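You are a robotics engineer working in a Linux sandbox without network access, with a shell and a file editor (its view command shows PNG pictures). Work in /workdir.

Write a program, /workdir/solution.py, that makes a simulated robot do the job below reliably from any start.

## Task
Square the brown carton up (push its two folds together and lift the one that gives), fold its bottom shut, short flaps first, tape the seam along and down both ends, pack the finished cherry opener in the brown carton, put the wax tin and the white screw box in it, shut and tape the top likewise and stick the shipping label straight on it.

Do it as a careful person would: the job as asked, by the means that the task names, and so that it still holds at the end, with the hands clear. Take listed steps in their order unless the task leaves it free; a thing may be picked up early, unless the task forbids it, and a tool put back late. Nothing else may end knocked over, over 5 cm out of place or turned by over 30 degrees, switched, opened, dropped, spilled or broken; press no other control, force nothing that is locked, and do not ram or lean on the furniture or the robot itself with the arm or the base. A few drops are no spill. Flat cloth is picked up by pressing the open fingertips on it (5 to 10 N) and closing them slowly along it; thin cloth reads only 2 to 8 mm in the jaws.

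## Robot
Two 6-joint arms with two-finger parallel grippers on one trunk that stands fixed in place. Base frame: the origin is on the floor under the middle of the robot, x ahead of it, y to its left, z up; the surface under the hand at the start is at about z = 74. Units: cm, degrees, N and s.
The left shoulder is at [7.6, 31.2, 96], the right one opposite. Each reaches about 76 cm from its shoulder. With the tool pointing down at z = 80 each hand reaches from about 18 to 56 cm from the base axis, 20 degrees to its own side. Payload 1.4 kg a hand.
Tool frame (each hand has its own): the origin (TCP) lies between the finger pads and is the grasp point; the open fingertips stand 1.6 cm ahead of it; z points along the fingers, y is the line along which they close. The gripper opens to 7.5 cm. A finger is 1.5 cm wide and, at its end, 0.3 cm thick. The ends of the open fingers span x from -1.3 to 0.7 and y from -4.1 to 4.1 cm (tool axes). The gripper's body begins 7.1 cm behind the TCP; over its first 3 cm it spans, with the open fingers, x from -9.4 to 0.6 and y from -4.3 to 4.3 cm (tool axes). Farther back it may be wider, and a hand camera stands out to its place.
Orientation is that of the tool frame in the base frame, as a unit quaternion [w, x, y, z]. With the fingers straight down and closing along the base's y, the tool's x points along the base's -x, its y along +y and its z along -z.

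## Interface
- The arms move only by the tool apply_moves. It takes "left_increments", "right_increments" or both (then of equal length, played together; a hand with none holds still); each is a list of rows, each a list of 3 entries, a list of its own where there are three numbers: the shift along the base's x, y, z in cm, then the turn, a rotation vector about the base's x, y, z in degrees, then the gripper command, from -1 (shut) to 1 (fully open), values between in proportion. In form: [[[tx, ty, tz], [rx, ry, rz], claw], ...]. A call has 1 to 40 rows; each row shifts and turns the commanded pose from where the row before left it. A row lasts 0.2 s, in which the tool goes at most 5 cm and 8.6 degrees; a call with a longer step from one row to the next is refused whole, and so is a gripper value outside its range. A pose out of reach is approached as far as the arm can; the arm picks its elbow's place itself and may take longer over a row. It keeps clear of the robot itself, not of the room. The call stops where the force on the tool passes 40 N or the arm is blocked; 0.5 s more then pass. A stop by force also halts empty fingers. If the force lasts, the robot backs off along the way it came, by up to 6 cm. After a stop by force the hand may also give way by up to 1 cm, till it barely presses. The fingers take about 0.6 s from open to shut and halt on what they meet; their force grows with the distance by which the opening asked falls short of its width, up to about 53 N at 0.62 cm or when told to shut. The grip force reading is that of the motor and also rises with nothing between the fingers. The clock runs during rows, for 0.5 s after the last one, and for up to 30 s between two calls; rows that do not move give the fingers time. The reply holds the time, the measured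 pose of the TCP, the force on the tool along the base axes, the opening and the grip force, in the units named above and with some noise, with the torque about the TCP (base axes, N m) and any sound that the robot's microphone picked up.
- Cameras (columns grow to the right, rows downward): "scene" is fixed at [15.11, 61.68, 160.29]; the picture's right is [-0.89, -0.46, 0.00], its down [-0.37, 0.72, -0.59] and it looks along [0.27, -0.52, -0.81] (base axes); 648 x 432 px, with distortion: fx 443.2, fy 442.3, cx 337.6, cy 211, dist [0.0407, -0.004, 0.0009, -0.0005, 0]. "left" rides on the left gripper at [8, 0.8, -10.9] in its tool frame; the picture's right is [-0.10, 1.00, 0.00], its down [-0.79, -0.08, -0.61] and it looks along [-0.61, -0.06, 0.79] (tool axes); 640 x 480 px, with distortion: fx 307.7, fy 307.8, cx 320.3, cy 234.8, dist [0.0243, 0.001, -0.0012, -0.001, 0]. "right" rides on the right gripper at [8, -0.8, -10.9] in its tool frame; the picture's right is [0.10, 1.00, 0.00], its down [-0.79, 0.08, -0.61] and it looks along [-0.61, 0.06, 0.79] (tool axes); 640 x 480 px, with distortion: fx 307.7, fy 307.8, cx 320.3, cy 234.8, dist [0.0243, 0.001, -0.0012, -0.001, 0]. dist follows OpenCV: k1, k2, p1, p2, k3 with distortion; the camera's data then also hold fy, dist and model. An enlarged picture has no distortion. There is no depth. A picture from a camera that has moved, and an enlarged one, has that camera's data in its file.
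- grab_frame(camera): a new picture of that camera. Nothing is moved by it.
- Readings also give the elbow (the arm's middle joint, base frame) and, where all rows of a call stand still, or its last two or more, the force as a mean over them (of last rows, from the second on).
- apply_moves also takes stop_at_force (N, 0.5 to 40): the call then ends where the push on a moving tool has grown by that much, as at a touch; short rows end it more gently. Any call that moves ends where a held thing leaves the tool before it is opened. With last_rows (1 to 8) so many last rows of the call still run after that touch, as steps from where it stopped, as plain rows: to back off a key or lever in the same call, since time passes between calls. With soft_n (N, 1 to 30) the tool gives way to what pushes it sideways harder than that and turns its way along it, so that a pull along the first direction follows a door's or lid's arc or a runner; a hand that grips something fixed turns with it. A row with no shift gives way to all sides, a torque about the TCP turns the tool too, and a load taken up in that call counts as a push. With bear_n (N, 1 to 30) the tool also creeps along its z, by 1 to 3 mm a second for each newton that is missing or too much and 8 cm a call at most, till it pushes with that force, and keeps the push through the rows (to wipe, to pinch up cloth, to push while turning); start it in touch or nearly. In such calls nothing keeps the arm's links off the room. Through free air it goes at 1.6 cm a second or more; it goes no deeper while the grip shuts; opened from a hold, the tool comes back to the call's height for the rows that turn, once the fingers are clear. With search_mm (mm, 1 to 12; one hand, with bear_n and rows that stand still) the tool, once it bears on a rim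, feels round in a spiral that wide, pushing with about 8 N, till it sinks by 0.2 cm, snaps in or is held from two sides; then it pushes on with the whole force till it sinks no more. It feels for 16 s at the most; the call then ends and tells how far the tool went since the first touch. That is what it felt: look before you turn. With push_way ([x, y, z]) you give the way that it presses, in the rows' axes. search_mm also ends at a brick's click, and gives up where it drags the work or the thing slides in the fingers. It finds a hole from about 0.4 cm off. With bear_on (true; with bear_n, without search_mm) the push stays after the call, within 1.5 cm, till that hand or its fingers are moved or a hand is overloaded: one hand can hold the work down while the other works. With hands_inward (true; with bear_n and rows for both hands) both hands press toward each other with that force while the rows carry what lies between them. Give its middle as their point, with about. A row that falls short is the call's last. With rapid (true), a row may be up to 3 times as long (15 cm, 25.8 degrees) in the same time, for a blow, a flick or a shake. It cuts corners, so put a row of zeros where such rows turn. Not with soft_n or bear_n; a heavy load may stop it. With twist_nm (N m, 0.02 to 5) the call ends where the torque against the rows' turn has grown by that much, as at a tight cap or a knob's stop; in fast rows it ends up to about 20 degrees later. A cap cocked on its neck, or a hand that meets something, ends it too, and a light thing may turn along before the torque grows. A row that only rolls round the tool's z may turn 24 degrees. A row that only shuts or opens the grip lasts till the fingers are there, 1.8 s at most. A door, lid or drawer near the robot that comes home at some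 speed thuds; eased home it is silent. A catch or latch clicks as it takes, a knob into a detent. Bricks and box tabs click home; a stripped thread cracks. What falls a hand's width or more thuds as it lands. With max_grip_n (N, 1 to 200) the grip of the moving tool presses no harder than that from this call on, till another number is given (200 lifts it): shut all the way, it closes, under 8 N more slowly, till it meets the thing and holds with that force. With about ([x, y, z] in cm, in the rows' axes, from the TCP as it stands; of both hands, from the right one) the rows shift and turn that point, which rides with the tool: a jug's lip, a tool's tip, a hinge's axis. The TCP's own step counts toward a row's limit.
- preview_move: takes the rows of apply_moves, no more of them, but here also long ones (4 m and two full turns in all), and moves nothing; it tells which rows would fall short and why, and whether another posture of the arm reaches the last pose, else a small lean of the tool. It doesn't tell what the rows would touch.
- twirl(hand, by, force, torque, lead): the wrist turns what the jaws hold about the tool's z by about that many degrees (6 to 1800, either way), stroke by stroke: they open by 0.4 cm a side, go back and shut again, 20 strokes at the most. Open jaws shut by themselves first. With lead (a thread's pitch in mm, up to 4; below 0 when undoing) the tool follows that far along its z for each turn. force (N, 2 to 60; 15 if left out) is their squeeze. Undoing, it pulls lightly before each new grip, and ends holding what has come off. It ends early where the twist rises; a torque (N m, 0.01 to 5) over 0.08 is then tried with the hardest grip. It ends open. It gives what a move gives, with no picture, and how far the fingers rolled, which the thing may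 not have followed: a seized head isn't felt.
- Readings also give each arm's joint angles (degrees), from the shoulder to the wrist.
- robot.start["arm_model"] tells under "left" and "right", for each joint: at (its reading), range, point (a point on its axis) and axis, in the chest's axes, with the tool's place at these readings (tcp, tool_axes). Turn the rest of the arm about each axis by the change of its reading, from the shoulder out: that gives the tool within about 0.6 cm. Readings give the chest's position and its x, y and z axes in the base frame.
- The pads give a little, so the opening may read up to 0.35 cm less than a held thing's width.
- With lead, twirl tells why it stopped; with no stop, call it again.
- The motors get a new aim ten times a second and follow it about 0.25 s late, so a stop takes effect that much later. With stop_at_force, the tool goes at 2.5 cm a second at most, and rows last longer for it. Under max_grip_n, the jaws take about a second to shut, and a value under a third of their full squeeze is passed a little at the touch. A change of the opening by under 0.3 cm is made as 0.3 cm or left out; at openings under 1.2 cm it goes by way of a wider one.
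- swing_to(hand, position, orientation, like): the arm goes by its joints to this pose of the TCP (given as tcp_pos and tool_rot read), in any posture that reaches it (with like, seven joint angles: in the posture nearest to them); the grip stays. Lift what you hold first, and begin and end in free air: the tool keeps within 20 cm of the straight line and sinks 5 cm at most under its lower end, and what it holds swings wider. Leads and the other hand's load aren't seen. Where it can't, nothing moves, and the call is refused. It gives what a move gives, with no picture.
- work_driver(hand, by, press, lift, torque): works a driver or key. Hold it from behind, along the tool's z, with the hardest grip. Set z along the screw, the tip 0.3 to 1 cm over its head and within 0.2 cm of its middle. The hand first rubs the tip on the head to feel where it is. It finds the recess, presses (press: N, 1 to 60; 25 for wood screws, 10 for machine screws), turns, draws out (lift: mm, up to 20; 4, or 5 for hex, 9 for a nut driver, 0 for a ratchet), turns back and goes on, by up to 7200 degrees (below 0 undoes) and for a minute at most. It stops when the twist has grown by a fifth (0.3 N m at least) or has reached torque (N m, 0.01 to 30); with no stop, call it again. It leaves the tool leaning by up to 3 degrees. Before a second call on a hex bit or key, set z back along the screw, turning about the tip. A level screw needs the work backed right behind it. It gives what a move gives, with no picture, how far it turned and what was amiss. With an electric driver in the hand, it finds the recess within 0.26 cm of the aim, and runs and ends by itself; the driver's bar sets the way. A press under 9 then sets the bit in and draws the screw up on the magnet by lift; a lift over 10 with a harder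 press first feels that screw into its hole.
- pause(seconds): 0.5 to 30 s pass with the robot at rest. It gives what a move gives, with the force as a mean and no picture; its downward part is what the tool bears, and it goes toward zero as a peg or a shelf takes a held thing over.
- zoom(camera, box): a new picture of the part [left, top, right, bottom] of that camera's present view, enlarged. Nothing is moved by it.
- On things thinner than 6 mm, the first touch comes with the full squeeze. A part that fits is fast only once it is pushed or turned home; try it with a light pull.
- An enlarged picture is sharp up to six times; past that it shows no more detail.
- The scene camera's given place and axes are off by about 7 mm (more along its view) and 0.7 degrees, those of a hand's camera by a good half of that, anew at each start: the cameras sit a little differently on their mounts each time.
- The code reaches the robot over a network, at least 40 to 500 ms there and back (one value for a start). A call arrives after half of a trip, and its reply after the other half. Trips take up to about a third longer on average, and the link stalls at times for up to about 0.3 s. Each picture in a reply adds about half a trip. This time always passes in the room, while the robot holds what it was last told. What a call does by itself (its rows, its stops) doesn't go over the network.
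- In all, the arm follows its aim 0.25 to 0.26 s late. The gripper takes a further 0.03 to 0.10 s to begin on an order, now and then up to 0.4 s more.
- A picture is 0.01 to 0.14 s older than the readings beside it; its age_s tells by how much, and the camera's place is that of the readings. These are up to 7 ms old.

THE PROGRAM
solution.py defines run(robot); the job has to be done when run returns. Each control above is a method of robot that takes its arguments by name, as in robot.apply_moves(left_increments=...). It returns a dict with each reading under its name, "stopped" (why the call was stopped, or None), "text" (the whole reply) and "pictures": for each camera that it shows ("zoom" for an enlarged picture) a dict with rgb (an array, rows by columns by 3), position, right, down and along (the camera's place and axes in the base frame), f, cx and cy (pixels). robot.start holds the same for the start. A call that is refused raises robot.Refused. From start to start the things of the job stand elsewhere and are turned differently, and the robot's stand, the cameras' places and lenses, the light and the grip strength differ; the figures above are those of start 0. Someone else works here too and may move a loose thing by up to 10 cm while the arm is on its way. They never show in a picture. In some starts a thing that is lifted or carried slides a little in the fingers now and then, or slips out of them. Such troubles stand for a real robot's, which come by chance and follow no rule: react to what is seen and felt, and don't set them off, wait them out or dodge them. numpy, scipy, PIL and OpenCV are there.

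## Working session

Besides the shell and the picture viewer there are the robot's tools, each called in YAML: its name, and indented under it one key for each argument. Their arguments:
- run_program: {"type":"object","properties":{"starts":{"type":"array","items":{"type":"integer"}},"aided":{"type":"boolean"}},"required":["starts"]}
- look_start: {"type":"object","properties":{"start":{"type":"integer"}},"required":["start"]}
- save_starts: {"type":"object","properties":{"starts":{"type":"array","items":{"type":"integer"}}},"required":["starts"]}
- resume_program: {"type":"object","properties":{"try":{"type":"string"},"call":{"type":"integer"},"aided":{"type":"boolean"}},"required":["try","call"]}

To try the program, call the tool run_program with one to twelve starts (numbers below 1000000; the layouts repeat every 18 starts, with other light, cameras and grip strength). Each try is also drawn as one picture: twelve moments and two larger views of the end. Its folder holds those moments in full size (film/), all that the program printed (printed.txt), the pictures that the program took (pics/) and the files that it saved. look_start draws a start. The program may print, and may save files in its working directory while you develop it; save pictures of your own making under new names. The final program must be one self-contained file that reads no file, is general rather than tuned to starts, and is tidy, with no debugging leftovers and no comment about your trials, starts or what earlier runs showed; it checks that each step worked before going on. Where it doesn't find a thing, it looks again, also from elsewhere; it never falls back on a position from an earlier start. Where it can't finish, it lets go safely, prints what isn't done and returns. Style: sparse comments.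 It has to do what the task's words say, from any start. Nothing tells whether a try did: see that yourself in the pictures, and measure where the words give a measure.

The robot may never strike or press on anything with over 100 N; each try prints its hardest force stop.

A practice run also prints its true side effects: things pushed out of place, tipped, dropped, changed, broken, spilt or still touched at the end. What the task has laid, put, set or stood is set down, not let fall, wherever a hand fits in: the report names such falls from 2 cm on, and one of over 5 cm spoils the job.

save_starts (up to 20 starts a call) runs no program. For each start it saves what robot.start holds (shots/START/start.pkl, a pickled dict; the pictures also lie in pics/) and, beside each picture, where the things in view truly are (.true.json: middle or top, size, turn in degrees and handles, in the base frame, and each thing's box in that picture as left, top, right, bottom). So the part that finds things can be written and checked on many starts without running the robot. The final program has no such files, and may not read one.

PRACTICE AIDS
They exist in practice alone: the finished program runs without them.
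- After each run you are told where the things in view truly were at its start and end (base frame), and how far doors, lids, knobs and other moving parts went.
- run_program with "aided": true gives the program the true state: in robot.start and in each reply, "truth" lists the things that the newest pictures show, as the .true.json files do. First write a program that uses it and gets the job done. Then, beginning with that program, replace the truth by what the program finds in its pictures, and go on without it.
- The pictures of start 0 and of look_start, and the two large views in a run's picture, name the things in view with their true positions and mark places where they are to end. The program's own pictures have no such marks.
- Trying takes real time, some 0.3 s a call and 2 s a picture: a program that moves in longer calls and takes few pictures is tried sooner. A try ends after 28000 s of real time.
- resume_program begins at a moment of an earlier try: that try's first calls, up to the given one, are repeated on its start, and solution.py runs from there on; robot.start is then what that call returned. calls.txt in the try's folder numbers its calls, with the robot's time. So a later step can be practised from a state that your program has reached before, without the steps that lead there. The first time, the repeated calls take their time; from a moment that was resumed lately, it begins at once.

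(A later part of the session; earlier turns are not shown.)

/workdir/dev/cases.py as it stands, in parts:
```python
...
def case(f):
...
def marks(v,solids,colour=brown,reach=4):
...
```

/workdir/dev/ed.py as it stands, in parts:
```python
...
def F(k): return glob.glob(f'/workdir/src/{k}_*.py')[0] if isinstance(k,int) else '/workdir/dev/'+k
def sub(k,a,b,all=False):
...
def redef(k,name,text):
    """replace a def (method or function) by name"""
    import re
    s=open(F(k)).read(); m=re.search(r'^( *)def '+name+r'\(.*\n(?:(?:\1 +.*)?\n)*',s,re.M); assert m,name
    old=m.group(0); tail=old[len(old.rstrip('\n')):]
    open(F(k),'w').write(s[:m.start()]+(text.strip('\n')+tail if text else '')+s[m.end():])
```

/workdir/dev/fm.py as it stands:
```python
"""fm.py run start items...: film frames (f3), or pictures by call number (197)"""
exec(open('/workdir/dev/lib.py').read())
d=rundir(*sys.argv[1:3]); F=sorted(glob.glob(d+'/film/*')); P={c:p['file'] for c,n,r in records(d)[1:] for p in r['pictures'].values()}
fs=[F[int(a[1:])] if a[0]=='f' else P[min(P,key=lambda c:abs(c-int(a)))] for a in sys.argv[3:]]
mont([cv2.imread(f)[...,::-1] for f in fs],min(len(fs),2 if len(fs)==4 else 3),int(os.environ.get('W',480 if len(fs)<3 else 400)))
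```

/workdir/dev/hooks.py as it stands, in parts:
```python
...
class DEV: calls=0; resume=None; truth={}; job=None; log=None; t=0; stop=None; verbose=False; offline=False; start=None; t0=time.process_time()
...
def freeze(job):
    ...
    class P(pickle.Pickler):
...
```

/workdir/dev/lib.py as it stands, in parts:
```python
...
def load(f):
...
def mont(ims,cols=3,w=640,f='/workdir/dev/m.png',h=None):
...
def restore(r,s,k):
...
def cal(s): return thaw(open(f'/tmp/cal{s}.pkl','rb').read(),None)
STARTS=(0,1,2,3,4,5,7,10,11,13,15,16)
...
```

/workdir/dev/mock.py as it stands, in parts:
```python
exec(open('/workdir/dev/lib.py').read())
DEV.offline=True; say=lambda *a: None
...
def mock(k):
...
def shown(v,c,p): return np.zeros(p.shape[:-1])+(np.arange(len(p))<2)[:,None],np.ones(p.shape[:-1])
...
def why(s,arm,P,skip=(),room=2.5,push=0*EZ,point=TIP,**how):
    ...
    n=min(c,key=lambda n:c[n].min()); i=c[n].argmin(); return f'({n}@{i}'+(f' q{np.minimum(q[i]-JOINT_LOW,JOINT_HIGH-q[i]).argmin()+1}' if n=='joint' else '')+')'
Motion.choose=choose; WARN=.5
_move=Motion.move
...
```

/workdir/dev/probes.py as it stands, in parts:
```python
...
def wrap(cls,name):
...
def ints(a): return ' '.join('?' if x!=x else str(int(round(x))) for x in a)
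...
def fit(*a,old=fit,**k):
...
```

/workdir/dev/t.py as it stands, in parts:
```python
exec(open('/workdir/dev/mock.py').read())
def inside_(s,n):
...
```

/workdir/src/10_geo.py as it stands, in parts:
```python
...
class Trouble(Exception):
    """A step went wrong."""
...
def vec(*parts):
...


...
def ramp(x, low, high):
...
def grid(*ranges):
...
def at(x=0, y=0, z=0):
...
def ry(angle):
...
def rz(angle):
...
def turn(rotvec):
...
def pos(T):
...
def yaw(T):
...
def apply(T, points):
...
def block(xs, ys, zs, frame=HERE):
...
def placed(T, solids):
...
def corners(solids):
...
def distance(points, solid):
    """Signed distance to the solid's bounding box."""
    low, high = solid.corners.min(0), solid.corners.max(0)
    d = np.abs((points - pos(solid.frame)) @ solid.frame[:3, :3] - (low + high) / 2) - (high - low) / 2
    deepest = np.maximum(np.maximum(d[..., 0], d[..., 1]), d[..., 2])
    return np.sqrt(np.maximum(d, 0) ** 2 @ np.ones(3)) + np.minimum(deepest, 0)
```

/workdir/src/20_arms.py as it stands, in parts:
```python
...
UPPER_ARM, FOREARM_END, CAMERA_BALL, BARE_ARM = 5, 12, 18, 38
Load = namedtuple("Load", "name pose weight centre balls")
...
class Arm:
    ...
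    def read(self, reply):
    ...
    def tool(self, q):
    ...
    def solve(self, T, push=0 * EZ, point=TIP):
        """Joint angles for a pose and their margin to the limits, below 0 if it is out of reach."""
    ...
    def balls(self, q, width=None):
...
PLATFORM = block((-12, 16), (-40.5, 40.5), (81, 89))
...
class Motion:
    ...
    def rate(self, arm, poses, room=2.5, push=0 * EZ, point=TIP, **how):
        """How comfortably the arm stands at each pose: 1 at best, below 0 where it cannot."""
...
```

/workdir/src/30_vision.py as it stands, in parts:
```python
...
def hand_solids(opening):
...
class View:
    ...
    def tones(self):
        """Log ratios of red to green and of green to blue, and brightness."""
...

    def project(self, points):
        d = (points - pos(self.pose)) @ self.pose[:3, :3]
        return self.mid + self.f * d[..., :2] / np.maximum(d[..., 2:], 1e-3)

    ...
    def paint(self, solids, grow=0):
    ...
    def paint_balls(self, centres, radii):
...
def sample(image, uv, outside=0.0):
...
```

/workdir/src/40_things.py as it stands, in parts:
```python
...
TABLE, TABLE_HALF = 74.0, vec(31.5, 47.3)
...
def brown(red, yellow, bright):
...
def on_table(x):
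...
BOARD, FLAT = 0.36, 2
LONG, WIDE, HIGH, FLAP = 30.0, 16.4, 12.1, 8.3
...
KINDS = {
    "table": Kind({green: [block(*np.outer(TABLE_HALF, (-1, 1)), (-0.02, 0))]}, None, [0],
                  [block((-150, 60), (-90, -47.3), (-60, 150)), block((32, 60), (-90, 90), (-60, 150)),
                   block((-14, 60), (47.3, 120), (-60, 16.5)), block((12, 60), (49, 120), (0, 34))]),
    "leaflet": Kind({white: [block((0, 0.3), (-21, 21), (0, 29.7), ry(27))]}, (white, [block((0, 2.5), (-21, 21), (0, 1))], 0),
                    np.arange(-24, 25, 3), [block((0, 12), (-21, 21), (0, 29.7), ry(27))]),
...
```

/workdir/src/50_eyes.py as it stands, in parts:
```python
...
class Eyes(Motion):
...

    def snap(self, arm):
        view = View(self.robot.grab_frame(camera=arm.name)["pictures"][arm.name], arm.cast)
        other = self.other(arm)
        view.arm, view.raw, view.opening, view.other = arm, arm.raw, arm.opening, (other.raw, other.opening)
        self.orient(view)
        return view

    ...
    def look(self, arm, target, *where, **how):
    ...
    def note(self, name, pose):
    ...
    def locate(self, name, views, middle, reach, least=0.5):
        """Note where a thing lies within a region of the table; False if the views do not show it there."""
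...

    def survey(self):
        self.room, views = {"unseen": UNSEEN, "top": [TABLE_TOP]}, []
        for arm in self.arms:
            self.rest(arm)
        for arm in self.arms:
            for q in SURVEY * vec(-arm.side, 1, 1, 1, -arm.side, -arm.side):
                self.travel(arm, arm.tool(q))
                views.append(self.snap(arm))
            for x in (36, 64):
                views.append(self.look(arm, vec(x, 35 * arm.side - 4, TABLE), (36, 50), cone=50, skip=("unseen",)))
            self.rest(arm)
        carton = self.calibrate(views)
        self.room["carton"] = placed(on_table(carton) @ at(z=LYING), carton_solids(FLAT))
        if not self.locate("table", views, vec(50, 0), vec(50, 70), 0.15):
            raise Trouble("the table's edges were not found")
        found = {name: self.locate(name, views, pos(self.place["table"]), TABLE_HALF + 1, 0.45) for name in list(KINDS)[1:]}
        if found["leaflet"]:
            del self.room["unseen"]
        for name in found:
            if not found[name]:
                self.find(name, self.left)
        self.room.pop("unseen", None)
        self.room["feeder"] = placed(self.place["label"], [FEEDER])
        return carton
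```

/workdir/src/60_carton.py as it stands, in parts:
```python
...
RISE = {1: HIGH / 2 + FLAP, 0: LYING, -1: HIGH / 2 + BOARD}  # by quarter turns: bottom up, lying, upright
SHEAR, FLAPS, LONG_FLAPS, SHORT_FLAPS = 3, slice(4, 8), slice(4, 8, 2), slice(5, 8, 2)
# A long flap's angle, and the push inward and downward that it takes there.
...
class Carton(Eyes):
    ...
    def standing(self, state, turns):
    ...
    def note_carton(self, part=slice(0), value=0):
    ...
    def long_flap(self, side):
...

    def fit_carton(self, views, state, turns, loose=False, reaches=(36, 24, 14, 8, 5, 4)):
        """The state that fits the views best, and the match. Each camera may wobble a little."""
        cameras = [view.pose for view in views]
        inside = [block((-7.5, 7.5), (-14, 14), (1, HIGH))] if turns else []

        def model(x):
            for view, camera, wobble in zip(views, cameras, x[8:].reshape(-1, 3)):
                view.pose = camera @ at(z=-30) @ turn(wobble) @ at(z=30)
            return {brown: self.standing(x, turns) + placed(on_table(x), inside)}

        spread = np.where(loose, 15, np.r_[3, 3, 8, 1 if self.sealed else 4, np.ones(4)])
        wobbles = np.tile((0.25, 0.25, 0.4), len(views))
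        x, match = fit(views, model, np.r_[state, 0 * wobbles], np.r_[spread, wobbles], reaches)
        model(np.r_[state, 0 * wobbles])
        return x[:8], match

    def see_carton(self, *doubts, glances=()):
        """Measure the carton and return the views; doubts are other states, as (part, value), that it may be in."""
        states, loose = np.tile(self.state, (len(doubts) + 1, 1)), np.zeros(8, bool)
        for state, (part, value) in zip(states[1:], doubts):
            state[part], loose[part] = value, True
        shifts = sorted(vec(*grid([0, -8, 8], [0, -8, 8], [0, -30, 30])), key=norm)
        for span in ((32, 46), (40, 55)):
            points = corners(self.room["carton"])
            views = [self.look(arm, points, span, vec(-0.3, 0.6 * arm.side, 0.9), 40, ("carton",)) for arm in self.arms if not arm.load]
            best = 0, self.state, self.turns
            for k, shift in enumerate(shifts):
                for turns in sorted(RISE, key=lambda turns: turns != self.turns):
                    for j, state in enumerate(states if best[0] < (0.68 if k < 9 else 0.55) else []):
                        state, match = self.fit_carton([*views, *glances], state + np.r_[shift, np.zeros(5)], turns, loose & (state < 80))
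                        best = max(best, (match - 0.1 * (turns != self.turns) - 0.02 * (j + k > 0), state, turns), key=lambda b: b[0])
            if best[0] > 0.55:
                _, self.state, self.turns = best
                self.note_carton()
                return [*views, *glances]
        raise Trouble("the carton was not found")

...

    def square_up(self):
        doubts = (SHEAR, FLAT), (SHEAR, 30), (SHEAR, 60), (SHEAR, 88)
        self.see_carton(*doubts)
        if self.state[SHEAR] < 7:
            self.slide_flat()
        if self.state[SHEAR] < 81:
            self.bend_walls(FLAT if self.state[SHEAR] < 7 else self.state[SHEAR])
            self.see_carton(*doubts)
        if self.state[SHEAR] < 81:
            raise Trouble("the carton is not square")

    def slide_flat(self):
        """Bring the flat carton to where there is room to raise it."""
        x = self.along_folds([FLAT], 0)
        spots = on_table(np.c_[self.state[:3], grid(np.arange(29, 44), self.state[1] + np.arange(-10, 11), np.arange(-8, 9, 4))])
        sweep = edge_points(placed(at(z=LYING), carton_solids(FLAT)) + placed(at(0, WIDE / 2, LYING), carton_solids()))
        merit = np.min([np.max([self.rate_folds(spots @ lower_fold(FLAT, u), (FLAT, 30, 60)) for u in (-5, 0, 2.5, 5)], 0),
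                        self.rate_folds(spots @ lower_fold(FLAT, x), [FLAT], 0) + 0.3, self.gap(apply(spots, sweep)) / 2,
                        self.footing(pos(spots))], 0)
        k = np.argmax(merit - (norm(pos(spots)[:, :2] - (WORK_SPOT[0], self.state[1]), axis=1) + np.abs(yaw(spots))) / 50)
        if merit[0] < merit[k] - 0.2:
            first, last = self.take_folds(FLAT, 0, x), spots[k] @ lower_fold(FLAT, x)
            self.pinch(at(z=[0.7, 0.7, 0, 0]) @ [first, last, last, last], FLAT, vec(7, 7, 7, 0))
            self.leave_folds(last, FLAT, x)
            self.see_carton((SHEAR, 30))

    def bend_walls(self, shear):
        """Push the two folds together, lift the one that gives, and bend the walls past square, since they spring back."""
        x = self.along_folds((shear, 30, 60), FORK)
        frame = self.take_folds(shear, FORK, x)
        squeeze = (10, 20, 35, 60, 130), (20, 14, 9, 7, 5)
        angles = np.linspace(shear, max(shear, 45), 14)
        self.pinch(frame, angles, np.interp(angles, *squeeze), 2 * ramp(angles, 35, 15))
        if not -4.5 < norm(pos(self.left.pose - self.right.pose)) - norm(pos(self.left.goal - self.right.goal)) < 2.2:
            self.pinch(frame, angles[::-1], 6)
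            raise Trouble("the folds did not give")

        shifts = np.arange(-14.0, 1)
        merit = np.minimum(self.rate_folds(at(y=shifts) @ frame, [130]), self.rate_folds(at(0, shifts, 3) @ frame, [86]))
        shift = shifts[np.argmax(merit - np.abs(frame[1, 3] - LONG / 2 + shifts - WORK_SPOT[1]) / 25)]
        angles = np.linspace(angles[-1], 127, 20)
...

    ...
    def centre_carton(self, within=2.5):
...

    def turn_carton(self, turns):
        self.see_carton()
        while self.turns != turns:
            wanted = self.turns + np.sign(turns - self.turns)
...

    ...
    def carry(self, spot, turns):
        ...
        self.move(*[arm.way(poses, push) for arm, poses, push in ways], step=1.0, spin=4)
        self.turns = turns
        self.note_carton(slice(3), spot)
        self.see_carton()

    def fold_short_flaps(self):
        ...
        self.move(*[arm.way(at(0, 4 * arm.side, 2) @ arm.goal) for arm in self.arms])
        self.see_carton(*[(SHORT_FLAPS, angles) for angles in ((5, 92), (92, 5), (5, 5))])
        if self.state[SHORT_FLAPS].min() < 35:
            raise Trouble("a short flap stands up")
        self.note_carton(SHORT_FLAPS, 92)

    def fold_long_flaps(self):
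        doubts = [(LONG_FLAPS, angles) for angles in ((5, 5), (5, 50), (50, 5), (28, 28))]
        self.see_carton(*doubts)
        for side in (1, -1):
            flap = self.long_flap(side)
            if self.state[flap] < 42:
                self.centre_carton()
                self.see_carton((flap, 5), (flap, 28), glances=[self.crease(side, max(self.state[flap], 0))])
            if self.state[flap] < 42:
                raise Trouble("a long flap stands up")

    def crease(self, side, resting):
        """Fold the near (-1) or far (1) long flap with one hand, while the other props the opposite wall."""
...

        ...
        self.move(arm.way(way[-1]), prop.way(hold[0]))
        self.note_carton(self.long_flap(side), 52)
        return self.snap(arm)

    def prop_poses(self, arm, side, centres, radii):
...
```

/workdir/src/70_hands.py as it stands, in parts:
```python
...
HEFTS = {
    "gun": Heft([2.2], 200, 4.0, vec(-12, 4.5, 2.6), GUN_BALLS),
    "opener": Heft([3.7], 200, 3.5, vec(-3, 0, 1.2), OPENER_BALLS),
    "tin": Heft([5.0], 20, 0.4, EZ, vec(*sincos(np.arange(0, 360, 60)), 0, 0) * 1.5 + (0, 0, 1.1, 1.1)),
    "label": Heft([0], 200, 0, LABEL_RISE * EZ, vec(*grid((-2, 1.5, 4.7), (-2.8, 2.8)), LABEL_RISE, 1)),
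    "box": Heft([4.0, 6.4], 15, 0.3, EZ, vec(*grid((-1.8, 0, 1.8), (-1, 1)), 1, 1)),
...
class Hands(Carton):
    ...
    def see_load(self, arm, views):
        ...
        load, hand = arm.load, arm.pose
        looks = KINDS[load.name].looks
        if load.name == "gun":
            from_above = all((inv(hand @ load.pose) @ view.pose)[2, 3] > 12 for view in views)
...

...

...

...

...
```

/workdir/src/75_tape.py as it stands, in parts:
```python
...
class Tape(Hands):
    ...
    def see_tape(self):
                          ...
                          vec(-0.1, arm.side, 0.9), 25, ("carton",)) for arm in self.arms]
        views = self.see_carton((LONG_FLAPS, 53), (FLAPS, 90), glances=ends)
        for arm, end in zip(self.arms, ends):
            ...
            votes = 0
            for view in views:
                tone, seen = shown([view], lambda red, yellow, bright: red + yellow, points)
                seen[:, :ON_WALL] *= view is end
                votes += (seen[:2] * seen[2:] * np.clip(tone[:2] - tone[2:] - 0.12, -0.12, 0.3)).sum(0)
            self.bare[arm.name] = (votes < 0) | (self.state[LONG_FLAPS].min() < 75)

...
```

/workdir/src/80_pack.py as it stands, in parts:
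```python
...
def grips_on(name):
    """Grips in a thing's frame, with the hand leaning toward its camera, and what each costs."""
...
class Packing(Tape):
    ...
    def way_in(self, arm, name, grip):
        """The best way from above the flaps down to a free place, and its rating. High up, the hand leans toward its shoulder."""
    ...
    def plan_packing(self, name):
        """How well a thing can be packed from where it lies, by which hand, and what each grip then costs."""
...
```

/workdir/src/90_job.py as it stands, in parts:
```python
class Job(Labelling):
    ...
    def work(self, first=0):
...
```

```bash
cd /workdir && cp -r src /tmp/src_083b && cat > /tmp/e1.py <<'EOF'
exec(open('/workdir/dev/ed.py').read())
sub(10,'''    return np.sqrt(np.maximum(d, 0) ** 2 @ np.ones(3)) + np.minimum(deepest, 0)
''','''    return np.sqrt(np.maximum(d, 0) ** 2 @ np.ones(3)) + np.minimum(deepest, 0)


def behind(points, eye, solid):
    """Whether the solid's bounding box hides each point from the eye."""
    points, eye = apply(inv(solid.frame), points), apply(inv(solid.frame), eye)
    cuts = np.array([(bound - points) / (eye - points + 1e-9) for bound in (solid.corners.min(0), solid.corners.max(0))])
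    return np.maximum(cuts.min(0).max(-1), 0.02) < cuts.max(0).min(-1)
''')
sub(10,'import re\n','import re\nimport time\n')
sub(30,'''    def project(self, points):''','''    def edges(self):
        light = np.log(self.rgb[..., 0] + np.float32(20))
        return ramp(cv2.morphologyEx(light, cv2.MORPH_GRADIENT, np.ones((5, 5))), 0.12, 0.24)

    def project(self, points):''')
sub(50,'''    def snap(self, arm):
''','''    def snap(self, arm):
        time.sleep(0.25)  # pictures are older than the readings, so let the arm come to rest
''')
redef(50,'orient','''
    def orient(self, view, show_load=False):
        """Place a view's camera and hide what the robot covers in it."""
        arm, other = view.arm, self.other(view.arm)
        hand = arm.tool(view.raw + arm.offset)
        view.pose = hand @ arm.camera
        raw, opening = view.other
        centres, radii = other.balls(raw + other.offset, opening)
        covers = np.arange(BARE_ARM if show_load else len(radii))
        if show_load and other.load:
            covers = covers[norm(centres[covers] - pos(view.pose), axis=1) < norm(pos(other.pose - view.pose)) + 2]
        view.hidden = view.rim | view.paint(placed(hand, hand_solids(view.opening)) + [PLATFORM], 4)
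        view.hidden |= view.paint_balls(centres[covers], radii[covers])
''')
sub(70,'''        looks = KINDS[load.name].looks
''','''        for view in views:
            self.orient(view, show_load=True)
        looks = KINDS[load.name].looks
''')
sub(60,'SHEAR, FLAPS, LONG_FLAPS, SHORT_FLAPS = 3, slice(4, 8), slice(4, 8, 2), slice(5, 8, 2)','SHEAR, FLAPS, LONG_FLAPS, SHORT_FLAPS = 3, [4, 5, 6, 7], [4, 6], [5, 7]')
redef(60,'fit_carton','''
    def flap_angle(self, views, solids, flap, expected):
        """The angle at which a flap's rim lies best on the edges of brown patches."""
        own, end, length = solids[3 * (flap - 4) + 1 + self.sealed], 2 * self.sealed - 1, (LONG, WIDE)[flap % 2]
        rim = np.vstack([vec(FLAP, np.linspace(0.8, length - 0.8, 20)), vec(*grid(np.linspace(3, 7.6, 6), (0.15, length - 0.15)))])
        angles = np.arange(-6, 103, 3)
        rim, face = (apply(own.frame @ ry(end * (expected - angles)), vec(end * p[:, 0], p[:, 1], 0))
                     for p in (rim, np.clip(rim, 0.8, (FLAP - 0.7, length - 0.8))))
        total, count = 0, 0
        for view in views:
            uv, eye = view.project(rim), pos(view.pose)
            seen = (sample(view.hidden, uv, 1.0) == 0) & (norm(rim - eye, axis=2) > 15)
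            seen &= ~np.any([behind(rim, eye, solid) for solid in solids if solid is not own], 0)
            total += (seen * sample(view.edges(), uv) * sample(brown(*view.tones()), view.project(face))).sum(1)
            count += seen.sum(1)
        shut = 0.6 * (angles == 90) * (expected > 35)  # a shut flap shows hardly any rim
        score = np.maximum(total / np.maximum(count, 12), shut) + 0.1 * ramp(np.abs(angles - expected), 16, 8)
        weight = ramp(score - score.max(), -0.15, 0) * (np.abs(angles - angles[score.argmax()]) < 10)
        self.dbg = score
        return weight @ angles / weight.sum()

    def fit_carton(self, views, state, turns, flaps=(), shear=2, reaches=(36, 24, 14, 8, 5, 4)):
        """The state that fits the views best, and the match. Each camera may wobble a little."""
        cameras = [view.pose for view in views]
        inside = [block((-7.5, 7.5), (-14, 14), (1, HIGH))] if turns else []

        def model(x):
            for view, camera, wobble in zip(views, cameras, x[8:].reshape(-1, 3)):
                view.pose = camera @ at(z=-30) @ turn(wobble) @ at(z=30)
            return {brown: self.standing(x, turns) + placed(on_table(x), inside)}

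        wobbles = np.tile((0.25, 0.25, 0.4), len(views))
        spread = np.r_[3, 3, 8, shear, np.ones(4), wobbles]
        x, match = fit(views, model, np.r_[state, 0 * wobbles], spread, reaches)
        if len(flaps):
            x[flaps] = [self.flap_angle(views, model(x)[brown], flap, x[flap]) for flap in flaps]
            x, match = fit(views, model, np.r_[x[:8], 0 * wobbles], spread, reaches[1:])
        model(np.r_[state, 0 * wobbles])
        return x[:8], match
''')
redef(60,'see_carton','''
    def see_carton(self, flaps=(), shears=(), tipped=False, glances=()):
        """Measure the carton and the flaps named, and return the views. It may have other shears, or have tipped."""
        eyes = [arm for arm in self.arms if not arm.load] * 2
        sides = [turns for turns in RISE if tipped and turns != self.turns and (self.sealed or turns >= 0)]
        guesses = [(np.r_[self.state[:3] + shift, shear, self.state[FLAPS]], turns)
                   for shift in sorted(vec(*grid([0, -8, 8], [0, -8, 8], [0, -30, 30])), key=norm)
                   for turns in (self.turns, *sides) for shear in (self.state[SHEAR], *shears)]
        for span, count, least in (((32, 46), len(guesses) // 3, 0.72), ((40, 55), len(guesses), 0.58)):
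            views = [self.look(arm, corners(self.room["carton"]), span, vec(x, 0.6 * arm.side, 0.9), 30, ("carton",))
                     for arm, x in zip(eyes, (0, -0.45))] + list(glances)
            best = (0,)
            for k, (state, turns) in enumerate(guesses[:count]):
                if best[0] < 0.75:
                    state, match = self.fit_carton(views, state, turns, flaps, 15 if shears else 1 if self.sealed else 4)
                    best = max(best, (match - 0.05 * (turns != self.turns) - 0.02 * (k > 0), state, turns), key=lambda b: b[0])
            if best[0] > least:
                _, self.state, self.turns = best
                self.note_carton()
                return views
        raise Trouble("the carton was not found")
''')
redef(60,'square_up','''
    def square_up(self):
        shears = FLAT, 30, 60, 88
        self.see_carton(shears=shears)
        if self.state[SHEAR] < 7:
            self.slide_flat()
        if self.state[SHEAR] < 81:
            self.bend_walls(FLAT if self.state[SHEAR] < 7 else self.state[SHEAR])
            self.see_carton(shears=shears)
        if self.state[SHEAR] < 81:
            raise Trouble("the carton is not square")
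''')
sub(60,'self.see_carton((SHEAR, 30))','self.see_carton(shears=[30])')
sub(60,'''    def turn_carton(self, turns):
        self.see_carton()''','''    def turn_carton(self, turns):
        self.see_carton(tipped=True)''')
sub(60,'''        self.turns = turns
        self.note_carton(slice(3), spot)
        self.see_carton()''','''        self.turns, tipped = turns, turns != self.turns
        self.note_carton(slice(3), spot)
        self.see_carton(tipped=tipped)''')
sub(60,'''spring back."""
        self.see_carton()
        self.centre_carton()''','''spring back."""
        self.see_carton(SHORT_FLAPS)
        self.centre_carton()''')
sub(60,'''        self.see_carton(*[(SHORT_FLAPS, angles) for angles in ((5, 92), (92, 5), (5, 5))])
        if self.state[SHORT_FLAPS].min() < 35:
            raise Trouble("a short flap stands up")
        self.note_carton(SHORT_FLAPS, 92)
''','''        self.see_carton(SHORT_FLAPS)
        if self.state[SHORT_FLAPS].min() < 78:
            raise Trouble("a short flap stands up")
''')
redef(60,'fold_long_flaps','''
    def fold_long_flaps(self):
        self.see_carton(LONG_FLAPS)
        for side in (1, -1):
            flap = self.long_flap(side)
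            if self.state[flap] < 42:
                self.centre_carton()
                self.crease(side, max(self.state[flap], 0))
                self.see_carton([flap])
            if self.state[flap] < 42:
                raise Trouble("a long flap stands up")
''')
sub(60,'''        self.note_carton(self.long_flap(side), 52)
        return self.snap(arm)
''','''        self.note_carton(self.long_flap(side), 52)
''')
sub(75,'self.see_carton((LONG_FLAPS, 53), (FLAPS, 90), glances=ends)','self.see_carton(LONG_FLAPS, glances=ends)')
sub(75,'''        self.see_carton()
        roll =''','''        self.see_carton(LONG_FLAPS)
        roll =''')
EOF
python3 /tmp/e1.py && cat > dev/t2.py <<'EOF'
exec(open('/workdir/dev/cases.py').read())
np.set_printoptions(precision=1)
A=np.arange(-6,103,3); C={}
@wrap(Job,'flap_angle')
def _(go,s,v,so,f,e): r=go(); C[f]=s.dbg; return r
for f in sorted(glob.glob('/tmp/cases/see*'))[int(sys.argv[1])::2]:
    j,V,D,T=case(f)
    if T is None or ('_5_' in f and int(f[-7:-4])>126) or not j.turns: continue
    t=np.where(np.isnan(T[0]),j.state,T[0]); F=LONG_FLAPS if t[LONG_FLAPS].max()>20 else FLAPS
    if len(V)==3: V=V[1:]
    o=[]
    W=[j.state.copy()]
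    if D:
        for k in F[:2]:
            s=j.state.copy(); s[k]=(92 if k%2 else 52) if t[k]<20 else 53 if t[k]>75 and k%2==0 else 0 if k%2 else 90; W.append(s)
    bad=0
    for s in W:
        x,m=j.fit_carton(V,s,j.turns,F); e=np.abs(x-t)[F].max()
        mg=min(C[k][np.abs(A-t[k])<8].max()-C[k][np.abs(A-t[k])>16].max() for k in F)
        o.append(f'[{ints(s[F])} > {ints(x[F])} m{m:.2f} g{mg:.2f}]'); bad|=e>7 or m<.78 or (s is W[0] and mg<.1)
    if bad: print(f[18:-4],len(V),ints(t[F]),*o)
EOF
(dev/py dev/t2.py 0 > /tmp/o1 2>&1 & dev/py dev/t2.py 1 > /tmp/o2 2>&1; wait; sort /tmp/o1 /tmp/o2)
```

```text
0_148 2 53 53 [52 54 > 50 54 m0.86 g0.19] [90 54 > 50 53 m0.86 g0.20] [52 90 > 50 94 m0.94 g-0.01]
0_229 1 90 90 [90 90 > -6 90 m0.91 g-0.12]
0_295 2 0 0 2 0 [0 0 0 0 > -1 -1 -6 -1 m0.93 g0.35]
0_306 2 0 0 1 0 [0 -1 0 -1 > -1 0 -6 0 m0.93 g0.35]
0_353 1 0 1 1 2 [0 0 1 -1 > 0 98 1 0 m0.91 g-0.05]
0_383 1 -1 1 1 2 [0 0 2 -1 > -2 -2 2 0 m0.98 g0.05]
0_596 1 90 90 [90 90 > 90 90 m0.62 g0.37]
1_111 2 0 97 0 96 [1 92 0 92 > 2 98 -1 97 m0.91 g0.43] [52 92 0 92 > 90 98 -1 97 m0.97 g-0.03] [1 0 0 92 > 1 98 -1 97 m0.88 g0.44]
1_177 1 53 53 [53 52 > 52 52 m0.81 g0.07]
1_354 1 1 1 1 0 [0 1 2 1 > 0 60 3 -2 m0.86 g-0.05]
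1_391 1 -1 1 1 0 [0 1 2 1 > -1 -3 3 -1 m0.98 g0.07]
1_421 1 -1 1 1 0 [0 1 2 1 > -1 -6 3 -3 m1.00 g0.24]
5_126 2 53 53 [52 53 > 51 53 m0.87 g0.12] [90 53 > 90 53 m0.81 g-0.14] [52 90 > 51 94 m0.94 g-0.09]
7_134 2 1 43 [2 52 > 1 43 m0.86 g0.45] [52 52 > 90 43 m0.84 g-0.04] [2 90 > 1 43 m0.86 g0.24]
7_147 2 53 43 [52 43 > 56 42 m0.83 g0.03] [90 43 > 90 42 m0.77 g-0.14] [52 90 > 56 93 m0.86 g-0.13]
7_173 1 53 43 [50 45 > 53 89 m0.91 g-0.10]
```

```bash
cd /workdir && cat > /tmp/e1.py <<'EOF'
exec(open('/workdir/dev/ed.py').read())
sub(60,'(expected > 35)','(expected > 75)')
sub(60,'        self.dbg = score\n','')
EOF
python3 /tmp/e1.py; grep -A12 '== 7' runs/083_start7/printed.txt | cut -c1-200; cat > dev/t2.py <<'EOF'
exec(open('/workdir/dev/lib.py').read())
src=open('/workdir/dev/mock.py').read(); exec(src[src.index('def why'):src.index('Motion.choose=choose')])
j=restore(83,7,7)
print({n:(pos(P)[:2],round(yaw(P))) for n,P in j.place.items()},j.state)
G,c=grips_on('opener')
for a in j.arms:
    print(a.offset,pos(a.base))
    for g in G:
        w=j.place['opener']@g@at(z=[-6,0]); how=dict(width=6.3,skip=("arms",), touch=("top",'opener'), room=1.5)
        a.load = Load('opener', inv(g), *HEFTS['opener'][2:]); r=j.way_in(a,'opener',g)[0]; a.load=None
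        print(a.name,round(yaw(g)),round(np.degrees(np.arccos(-g[2,2]))),j.rate(a,w,**how),why(j,a,w,**how),ints(a.solve(w[1])[0]),'in',round(r,2))
print(j.plan_packing('opener')[::2])
EOF
dev/py dev/t2.py; dev/py dev/fm.py 83 7 f-1 325
```

```text
== 7 pack the opener #319 t687 cpu42
#323 see k-1 [37.5 0.3 -1.4] 88 0 1 1 1 d [0.1 -0. 0.7] m0.79/1 | e [0.4 0.1 -0. ] 88 1 1 0 1 tilt 90
#325 locate opener -0.4,-0.3,-0
#325 !! the left hand has no room to work choose<pick<take_up<pack
#332 see k-1 [37.3 0.3 -2. ] 87 -1 1 2 1 d [-0.2 0. -0.5] m0.93/1 | e [0.2 0.1 -0.5] 88 1 1 0 1 tilt 90
#334 locate opener -0.2,-0.2,-0
#334 !! the left hand has no room to work choose<pick<take_up<pack
#341 see k-1 [37.2 0.2 -1.9] 87 -1 1 2 1 d [-0.1 -0.1 0. ] m0.88/1 | e [0.1 -0. -0.5] 88 1 1 0 1 tilt 90
#343 locate opener -0.1,-0.2,-0
#343 !! the left hand has no room to work choose<pick<take_up<pack
#350 see k-1 [37.1 0.2 -2.1] 87 -1 1 3 1 d [-0.1 0. -0.2] m0.89/1 | e [0. -0. -0.7] 88 1 1 0 1 tilt 90
#352 locate opener -0.8,-0.4,1
#352 !! the left hand has no room to work choose<pick<take_up<pack
{'table': (array([25.5, -5.5]), -1), 'leaflet': (array([57. , -7.2]), -1), 'gun': (array([ 48.8, -46. ]), 10), 'opener': (array([40.7, 31.7]), 177), 'tin': (array([60.2, 24.8]), 0), 'label': (array([ 55.8, -41. ]), 89), 'box': (array([52.6, -6. ]), 115)} [37.4  0.3 -2.1 87.5 -0.5  0.7  0.9  0.4]
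[-0.5  0.6  1.4 -0.3 -0.8  2.9] [-0.   0.3  0.6]
left 0 0 [-5. -5.] (joint@0 q6) 2 31 116 32 0 -175 in 0.5
left 0 12 [-4.9 -4.9] (joint@1 q6) 3 26 130 12 -1 -175 in 0.62
left 0 24 [-4.9 -4.9] (joint@1 q6) 4 26 142 -11 -3 -174 in 0.6
left 180 0 [-0.7 -0.7] (table@0) 1 46 89 45 0 4 in 0.71
left 180 12 [-3.7 -2.9] (table@0) 1 58 69 64 1 4 in 0.72
left 180 24 [-1.7 -4.6] (table@0) 1 75 42 87 1 3 in -1.15
[-0.3  0.1  0.   3.7  0.8 -1.4] [ 0.1 -0.3 -0.6]
right 0 0 [-9.  -8.6] (joint@0 q3) 61 85 14 81 0 -116 in 0.5
right 0 12 [-7.7 -7.6] (joint@0 q3) 64 86 14 76 -11 -114 in 0.57
right 0 24 [-6.5 -6.7] (joint@1 q3) 66 87 14 70 -22 -113 in 0.53
right 180 0 [-11.1 -10.8] (joint@0 q3) 55 85 14 81 0 58 in 0.71
right 180 12 [-12.7 -12.1] (joint@0 q3) 53 86 14 87 10 55 in 0.6
right 180 24 [-14.3 -13.4] (joint@0 q4) 51 88 14 93 19 52 in -0.98
(np.float64(-3.7937782228093035), array([0.1, 0.7, 1. , 0. , 0.7, 2. ]))
```

View /workdir/dev/m.png

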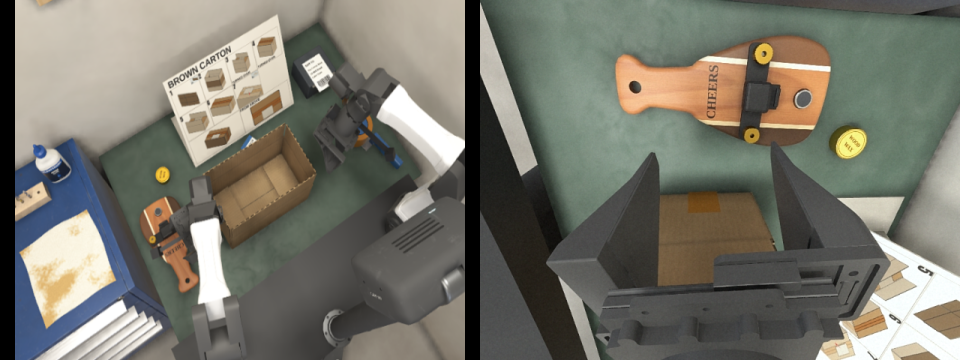

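```bash
cd /workdir && ls -la /tmp/cal*.pkl | head -3; cat > dev/t2.py <<'EOF'
exec(open('/workdir/dev/lib.py').read())
import copy
say=lambda *a: None
def survey_views(r,s):
    V=[]; old=Job.snap
    def snap(j,a): V.append(old(j,a)); return V[-1]
    Job.snap=snap; j=restore(r,s,0); DEV.stop=1
    keep=time.sleep; time.sleep=lambda t: None
    try: j.work(0)
    except SystemExit: pass
    Job.snap=old; return j,V[:16]
ims=[]
for s in (0,1,5,7):
    j,V=survey_views(83,s); j.views=V; j.robot=None; j.true=dict(DEV.truth); open(f'/tmp/cal83_{s}.pkl','wb').write(freeze(j))
    X,Y=np.meshgrid(np.arange(-10,110,.5),np.arange(70,-70,-.5)); sc,n=shown(V,green,vec(X,Y,TABLE))
    im=np.dstack([sc*255*(n>0),sc*255*(n>0),np.where(n>0,sc*255,150)]).astype(np.uint8).copy()
    for P,col in((j.place['table'],(255,0,0)),(j.place['gun']@at(-14.1,5.1)@rz(-10)@at(11.1,36.85),(0,255,0))):
        c=corners(placed(P,KINDS['table'].looks[green]))[:4]; cv2.polylines(im,[np.c_[(c[:,0]+10)*2,(70-c[:,1])*2].astype(np.int32)],True,col,1)
    ims.append(im)
mont(ims,4,240,h=280)
EOF
dev/py dev/t2.py
```

```text
-rw-r--r-- 1 agent agent 21524547 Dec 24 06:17 /tmp/cal0.pkl
-rw-r--r-- 1 agent agent 21524547 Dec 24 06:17 /tmp/cal1.pkl
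-rw-r--r-- 1 agent agent 21524547 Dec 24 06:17 /tmp/cal10.pkl
```

View /workdir/dev/m.png

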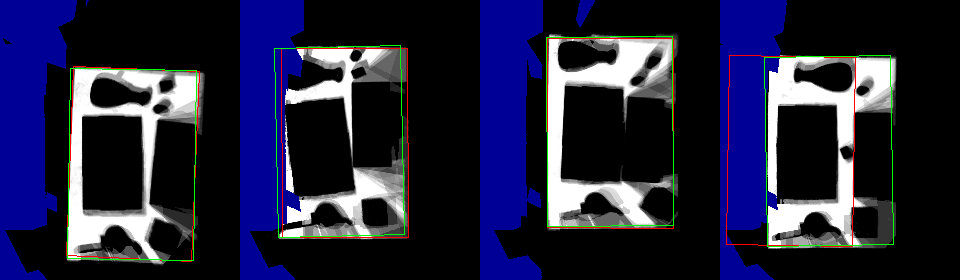

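```bash
cd /workdir && cat > /tmp/e1.py <<'EOF'
exec(open('/workdir/dev/ed.py').read())
sub(50,'''    def survey(self):''','''    def find_table(self, views):
        """Things cover most of the table, so start from how far its colour extends."""
        points = vec(*grid(np.arange(5, 100, 0.5), np.arange(-70, 70, 0.5)), TABLE)
        share, count = shown(views, green, points)
        (_, right), (far, left) = np.percentile(points[share * count > 1.5, :2], (0.5, 99.5), axis=0)
        place, match = fit(views, lambda x: {green: placed(on_table(x), KINDS["table"].looks[green])},
                           (far - TABLE_HALF[0], (left + right) / 2, 0), (4, 2, 2), (30, 18, 12, 8, 5))
        self.dbg = far - TABLE_HALF[0], match
        if match < 0.15:
            raise Trouble("the table's edges were not found")
        self.note("table", on_table(place))

    def survey(self):''')
sub(50,'''        if not self.locate("table", views, vec(50, 0), vec(50, 70), 0.15):
            raise Trouble("the table's edges were not found")
''','''        self.find_table(views)
''')
EOF
python3 /tmp/e1.py; cat > dev/t2.py <<'EOF'
exec(open('/workdir/dev/lib.py').read())
for s in list(STARTS)+['83_0','83_1','83_5','83_7']:
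    j=cal(s); V=j.views
    j.find_table(V); j.locate('gun',V,pos(j.place['table']),TABLE_HALF+1,.45); P=j.place['gun']@at(-14.1,5.1)@rz(-10)@at(11.1,36.85); e=inv(P)@j.place['table']
    print(s,pos(P)[:2],round(yaw(P),1),'e',pos(e)[:2],round(yaw(e),1),'guess',round(j.dbg[0]-P[0,3],1),round(j.dbg[1],2))
EOF
dev/py dev/t2.py
```

```text
Traceback (most recent call last):
  File "/workdir/dev/t2.py", line 4, in <module>
    j.find_table(V); j.locate('gun',V,pos(j.place['table']),TABLE_HALF+1,.45); P=j.place['gun']@at(-14.1,5.1)@rz(-10)@at(11.1,36.85); e=inv(P)@j.place['table']
    ~~~~~~~~~~~~^^^
  File "/workdir/src/50_eyes.py", line 146, in find_table
    share, count = shown(views, green, points)
                   ~~~~~^^^^^^^^^^^^^^^^^^^^^^
  File "/workdir/src/30_vision.py", line 78, in shown
    seen = sample(view.hidden, uv, 1.0) == 0
           ~~~~~~^^^^^^^^^^^^^^^^^^^^^^
  File "/workdir/src/30_vision.py", line 69, in sample
    got = cv2.remap(np.asarray(image, np.float32), places, None, cv2.INTER_LINEAR, borderValue=outside)
cv2.error: OpenCV(4.12.0) /io/opencv/modules/imgproc/src/imgwarp.cpp:1713: error: (-215:Assertion failed) dst.cols < SHRT_MAX && dst.rows < SHRT_MAX && src.cols < SHRT_MAX && src.rows < SHRT_MAX in function 'remap'
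```

```bash
cd /workdir && sed -i 's/points = vec(\*grid(np.arange(5, 100, 0.5), np.arange(-70, 70, 0.5)), TABLE)/points = vec(*np.meshgrid(np.arange(5, 100, 0.5), np.arange(-70, 70, 0.5)), TABLE)/' src/50_eyes.py && dev/py dev/t2.py
```

```text
Traceback (most recent call last):
  File "/workdir/dev/t2.py", line 4, in <module>
    j.find_table(V); j.locate('gun',V,pos(j.place['table']),TABLE_HALF+1,.45); P=j.place['gun']@at(-14.1,5.1)@rz(-10)@at(11.1,36.85); e=inv(P)@j.place['table']
    ~~~~~~~~~~~~^^^
  File "/workdir/src/50_eyes.py", line 153, in find_table
    self.note("table", on_table(place))
    ~~~~~~~~~^^^^^^^^^^^^^^^^^^^^^^^^^^
  File "/workdir/src/50_eyes.py", line 109, in note
    self.place[name] = pose
    ^^^^^^^^^^
AttributeError: 'Job' object has no attribute 'place'. Did you mean: 'pack'?
```

```bash
cd /workdir && sed -i 's/j=cal(s); V=j.views/j=cal(s); V=j.views; j.place={}/' dev/t2.py && dev/py dev/t2.py
```

```text
0 [ 56.5 -12.2] -2.7 e [-0.3  0.2] 0.3 guess 2.5 0.53
1 [42.4 -1.1] -2.7 e [-0.4  0.4] 2.8 guess -1.4 0.33
2 [56.2 -0.4] 0.4 e [ 0. -0.] -0.3 guess -0.1 0.56
3 [ 40.7 -10.3] 0.4 e [1.  0.4] 0.2 guess -0.2 0.47
4 [ 44.6 -10.6] 2.3 e [4. 0.] -1.6 guess 1.9 0.31
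5 [54.9  4.2] 0.8 e [0.4 0. ] -1.1 guess 0.1 0.57
7 [44.6 -5.8] 0.0 e [ 3.5 -0.2] 0.5 guess 1.4 0.25
10 [46.2 -9.6] 0.2 e [1.9 0.7] 2.5 guess -1.2 0.36
11 [57.1 -4.9] 0.8 e [-0.1  0.2] -0.0 guess -0.6 0.51
13 [ 51.1 -10.6] 1.5 e [ 1.1 -0.4] -1.6 guess 0.9 0.55
15 [55.9  5.3] 2.0 e [0.4 0.1] -1.0 guess 0.6 0.51
16 [50.1 -1.5] -0.2 e [ 0.6 -0.5] -1.2 guess 1.4 0.55
83_0 [ 55.8 -12.3] -0.9 e [0.7 0.3] -1.5 guess 2.7 0.56
83_1 [39.7 -0.6] 1.3 e [ 2.6 -0.9] -1.1 guess 1.3 0.32
83_5 [55.1  4.1] 0.4 e [ 0.1 -0.7] -0.7 guess -0.6 0.59
83_7 [44.6 -5.6] 0.8 e [ 0.6 -0.3] -1.2 guess 0.9 0.53
```

```bash
cd /workdir && cat > dev/t3.py <<'EOF'
exec(open('/workdir/dev/cases.py').read())
ims=[]
for s in (4,7):
    j=cal(s); V=j.views; j.place={}; j.find_table(V); S=placed(j.place['table'],KINDS['table'].looks[green])
    near=apply(j.place['table'],vec(-31.5,np.linspace(-47,47,20),0))
    for v in sorted(V,key=lambda v:-(sample(v.hidden,v.project(near),1.)==0).sum())[:3]: ims.append(marks(v,S,green,5))
mont(ims,3,400)
EOF
dev/py dev/t3.py
```

```text
(no output)
```

View /workdir/dev/m.png

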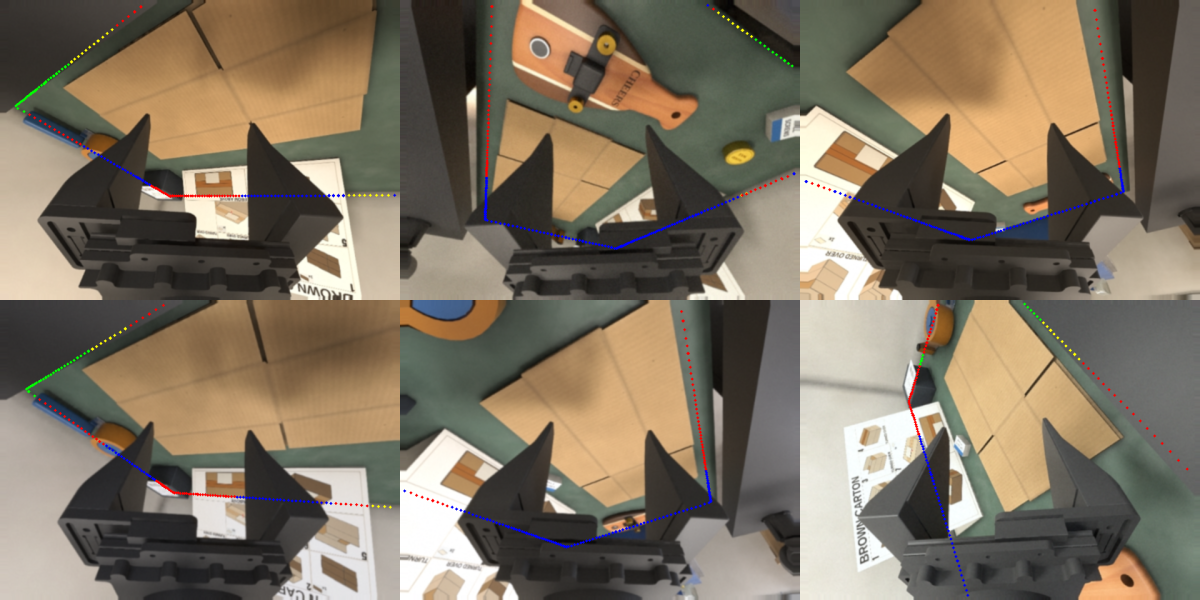

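```bash
cd /workdir && sed -i 's/j.place={}$/j.place={}\n    for v in V: v.hidden=v.hidden|v.paint([PLATFORM],4)/' dev/t2.py && dev/py dev/t2.py
```

```text
0 [ 56.5 -12.2] -2.7 e [-0.3  0.2] 0.3 guess 2.5 0.53
1 [43.  -1.3] -3.7 e [-1.   0.5] 3.8 guess -2.0 0.33
2 [56.2 -0.4] 0.4 e [ 0. -0.] -0.3 guess -0.1 0.56
3 [ 41.2 -10.4] -0.4 e [0.5 0.5] 1.0 guess -0.7 0.47
4 [ 44.5 -10.6] 2.4 e [1.8 0.2] -2.4 guess 2.0 0.44
5 [54.9  4.2] 0.8 e [0.4 0. ] -1.1 guess 0.1 0.57
7 [44.6 -5.8] 0.2 e [ 1.9 -0.1] -0.6 guess 1.4 0.38
10 [46.6 -9.7] -0.4 e [-0.1  0.7] 1.9 guess -1.6 0.45
11 [57.1 -4.9] 0.8 e [-0.1  0.2] -0.0 guess -0.6 0.51
13 [ 51.2 -10.6] 1.5 e [ 1.1 -0.4] -1.6 guess 0.8 0.53
15 [55.9  5.3] 2.0 e [0.4 0.1] -1.0 guess 0.6 0.51
16 [49.9 -1.4] 0.1 e [ 0.8 -0.8] -1.6 guess 1.6 0.5
83_0 [ 55.8 -12.3] -0.9 e [0.7 0.3] -1.5 guess 2.7 0.56
83_1 [39.7 -0.6] 1.3 e [ 2.6 -0.9] -1.1 guess 1.3 0.32
83_5 [55.1  4.1] 0.4 e [ 0.1 -0.7] -0.7 guess -0.6 0.59
83_7 [44.6 -5.6] 0.8 e [ 0.6 -0.3] -1.2 guess 0.9 0.53
```

```bash
cd /workdir && sed -i '/self.dbg/d' src/50_eyes.py; grep -A40 '== 7' runs/083_start1/printed.txt | grep -v ' see k' | cut -c1-160; cat > dev/t2.py <<'EOF'
exec(open('/workdir/dev/lib.py').read())
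src=open('/workdir/dev/mock.py').read(); exec(src[src.index('def why'):src.index('Motion.choose=choose')])
j=restore(83,1,9)
print({n:(pos(P)[:2],round(yaw(P))) for n,P in j.place.items()},j.state,{n:(pos(P),yaw(P)) for n,P in j.packed.items()})
G,c=grips_on('box'); a=j.left
for t in (0,10,20,30,40,48,54):
    g=at(z=1.8)@ry(180-t); a.load = Load('box', inv(g), *HEFTS['box'][2:]); r,w=j.way_in(a,'box',g); how = dict(room=1, skip=("arms", 'box'), touch=("top",))
    print(t,round(r,2),pos(w[-1]),j.rate(a,w,**how),why(j,a,w,**how))
EOF
dev/py dev/t2.py
```

```text
== 7 pack the opener #311 t738 cpu80
#317 locate opener -0.1,0.4,1
#319 locate opener -0.7,0.3,1
#325 picked opener l t24 y0 w3.78 1 0 2 [-0.3 0. -1.3]
#333 locate opener -0.4,0.4,0
#339 picked opener l t12 y-0 w3.78 0 1 2 [-0.2 0. -1. ]
#346 locate opener -0.5,0.5,0
#352 picked opener l t12 y0 w3.78 1 0 3 [-0.2 -0.1 -1. ]
#355 load l [0.1 0.1 0.7] [-0.1 0.3 0.3] m0.85
#369 packed [0. 0. 0.7] -90 [0.2 -1. 2.8] yaw 91 tilt 0 age 0
== 8 put the tin in #370 t827 cpu84
#372 locate tin -0.1,-0.5,0
#374 locate tin 0.1,-0.3,0
#378 picked tin l t48 y76 w4.86 1 1 -1 [-0.2 -0.1 -0.6]
#385 locate tin 0.0,-0.3,0
#389 picked tin l t10 y-21 w4.83 0 0 0 [-0.2 -0.1 -0.4]
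#403 packed [0.5 -2.5 2.6] 0 [0.1 -2.1 3.7] yaw 105 tilt 0 age 0
== 9 put the screw box in #404 t893 cpu86
#406 locate box 0.3,0.3,0
#408 locate box 0.1,0.2,-1
#412 picked box l t0 y69 w6.48 0 0 1 [-0.2 -0.2 -0.7]
#415 stopped in row 8 (left hand): the held thing left the tool; the comman send<move<put<take_up
#415 !! stopped in row 8 (left hand): the held thing left the tool; the commanded pose is now the measured one move<put<take_up<pack
#429 !! the box caught on the carton lower_in<pack
#442 !! the box caught on the carton lower_in<pack
#454 !! the box caught on the carton lower_in<pack
#465 !! the box caught on the carton lower_in<pack
                                                                                                                                                                
{'table': (array([42.5, -1.5]), 0), 'leaflet': (array([46.1,  7.7]), 1), 'gun': (array([ 46. , -42.2]), 9), 'opener': (array([34.4,  0.1]), -92), 'tin': (array([34.2, -2.1]), -81), 'label': (array([ 53.1, -35.2]), 4), 'box': (array([48.4, 33.8]), 22)} [34.2  0.2 -1.8 87.5  0.1  1.   1.9  0.5] {'opener': (array([0. , 0. , 0.7]), np.float64(-90.0)), 'tin': (array([ 0.5, -2.5,  2.6]), np.float64(-0.0))}
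0 0.12 [34.6 10.1 79.9] [ 0.2  0.9  1.   1.   1.   0.1  0.1 -0. ] (carton@7)
10 0.35 [34.6 10.1 79.9] [ 1.   1.   1.   1.   1.   1.  -0.1 -0.2] (carton@7)
20 0.23 [34.6 10.1 79.9] [ 0.8  1.   1.   1.   1.   0.8  0.8 -0.3] (carton@7)
30 1.0 [34.  -8.2 79.9] [1.  1.  1.  1.  1.  1.  1.  0.6] (carton@7)
40 1.0 [34.  -8.2 79.9] [1.  1.  1.  1.  1.  1.  1.  0.6] (carton@7)
48 1.0 [34.  -8.2 79.9] [1.  1.  1.  1.  1.  1.  1.  0.6] (carton@7)
54 -0.25 [34.  -8.2 79.9] [ 1.   1.   1.   1.   1.   1.   1.  -0.7] (carton@7)
```

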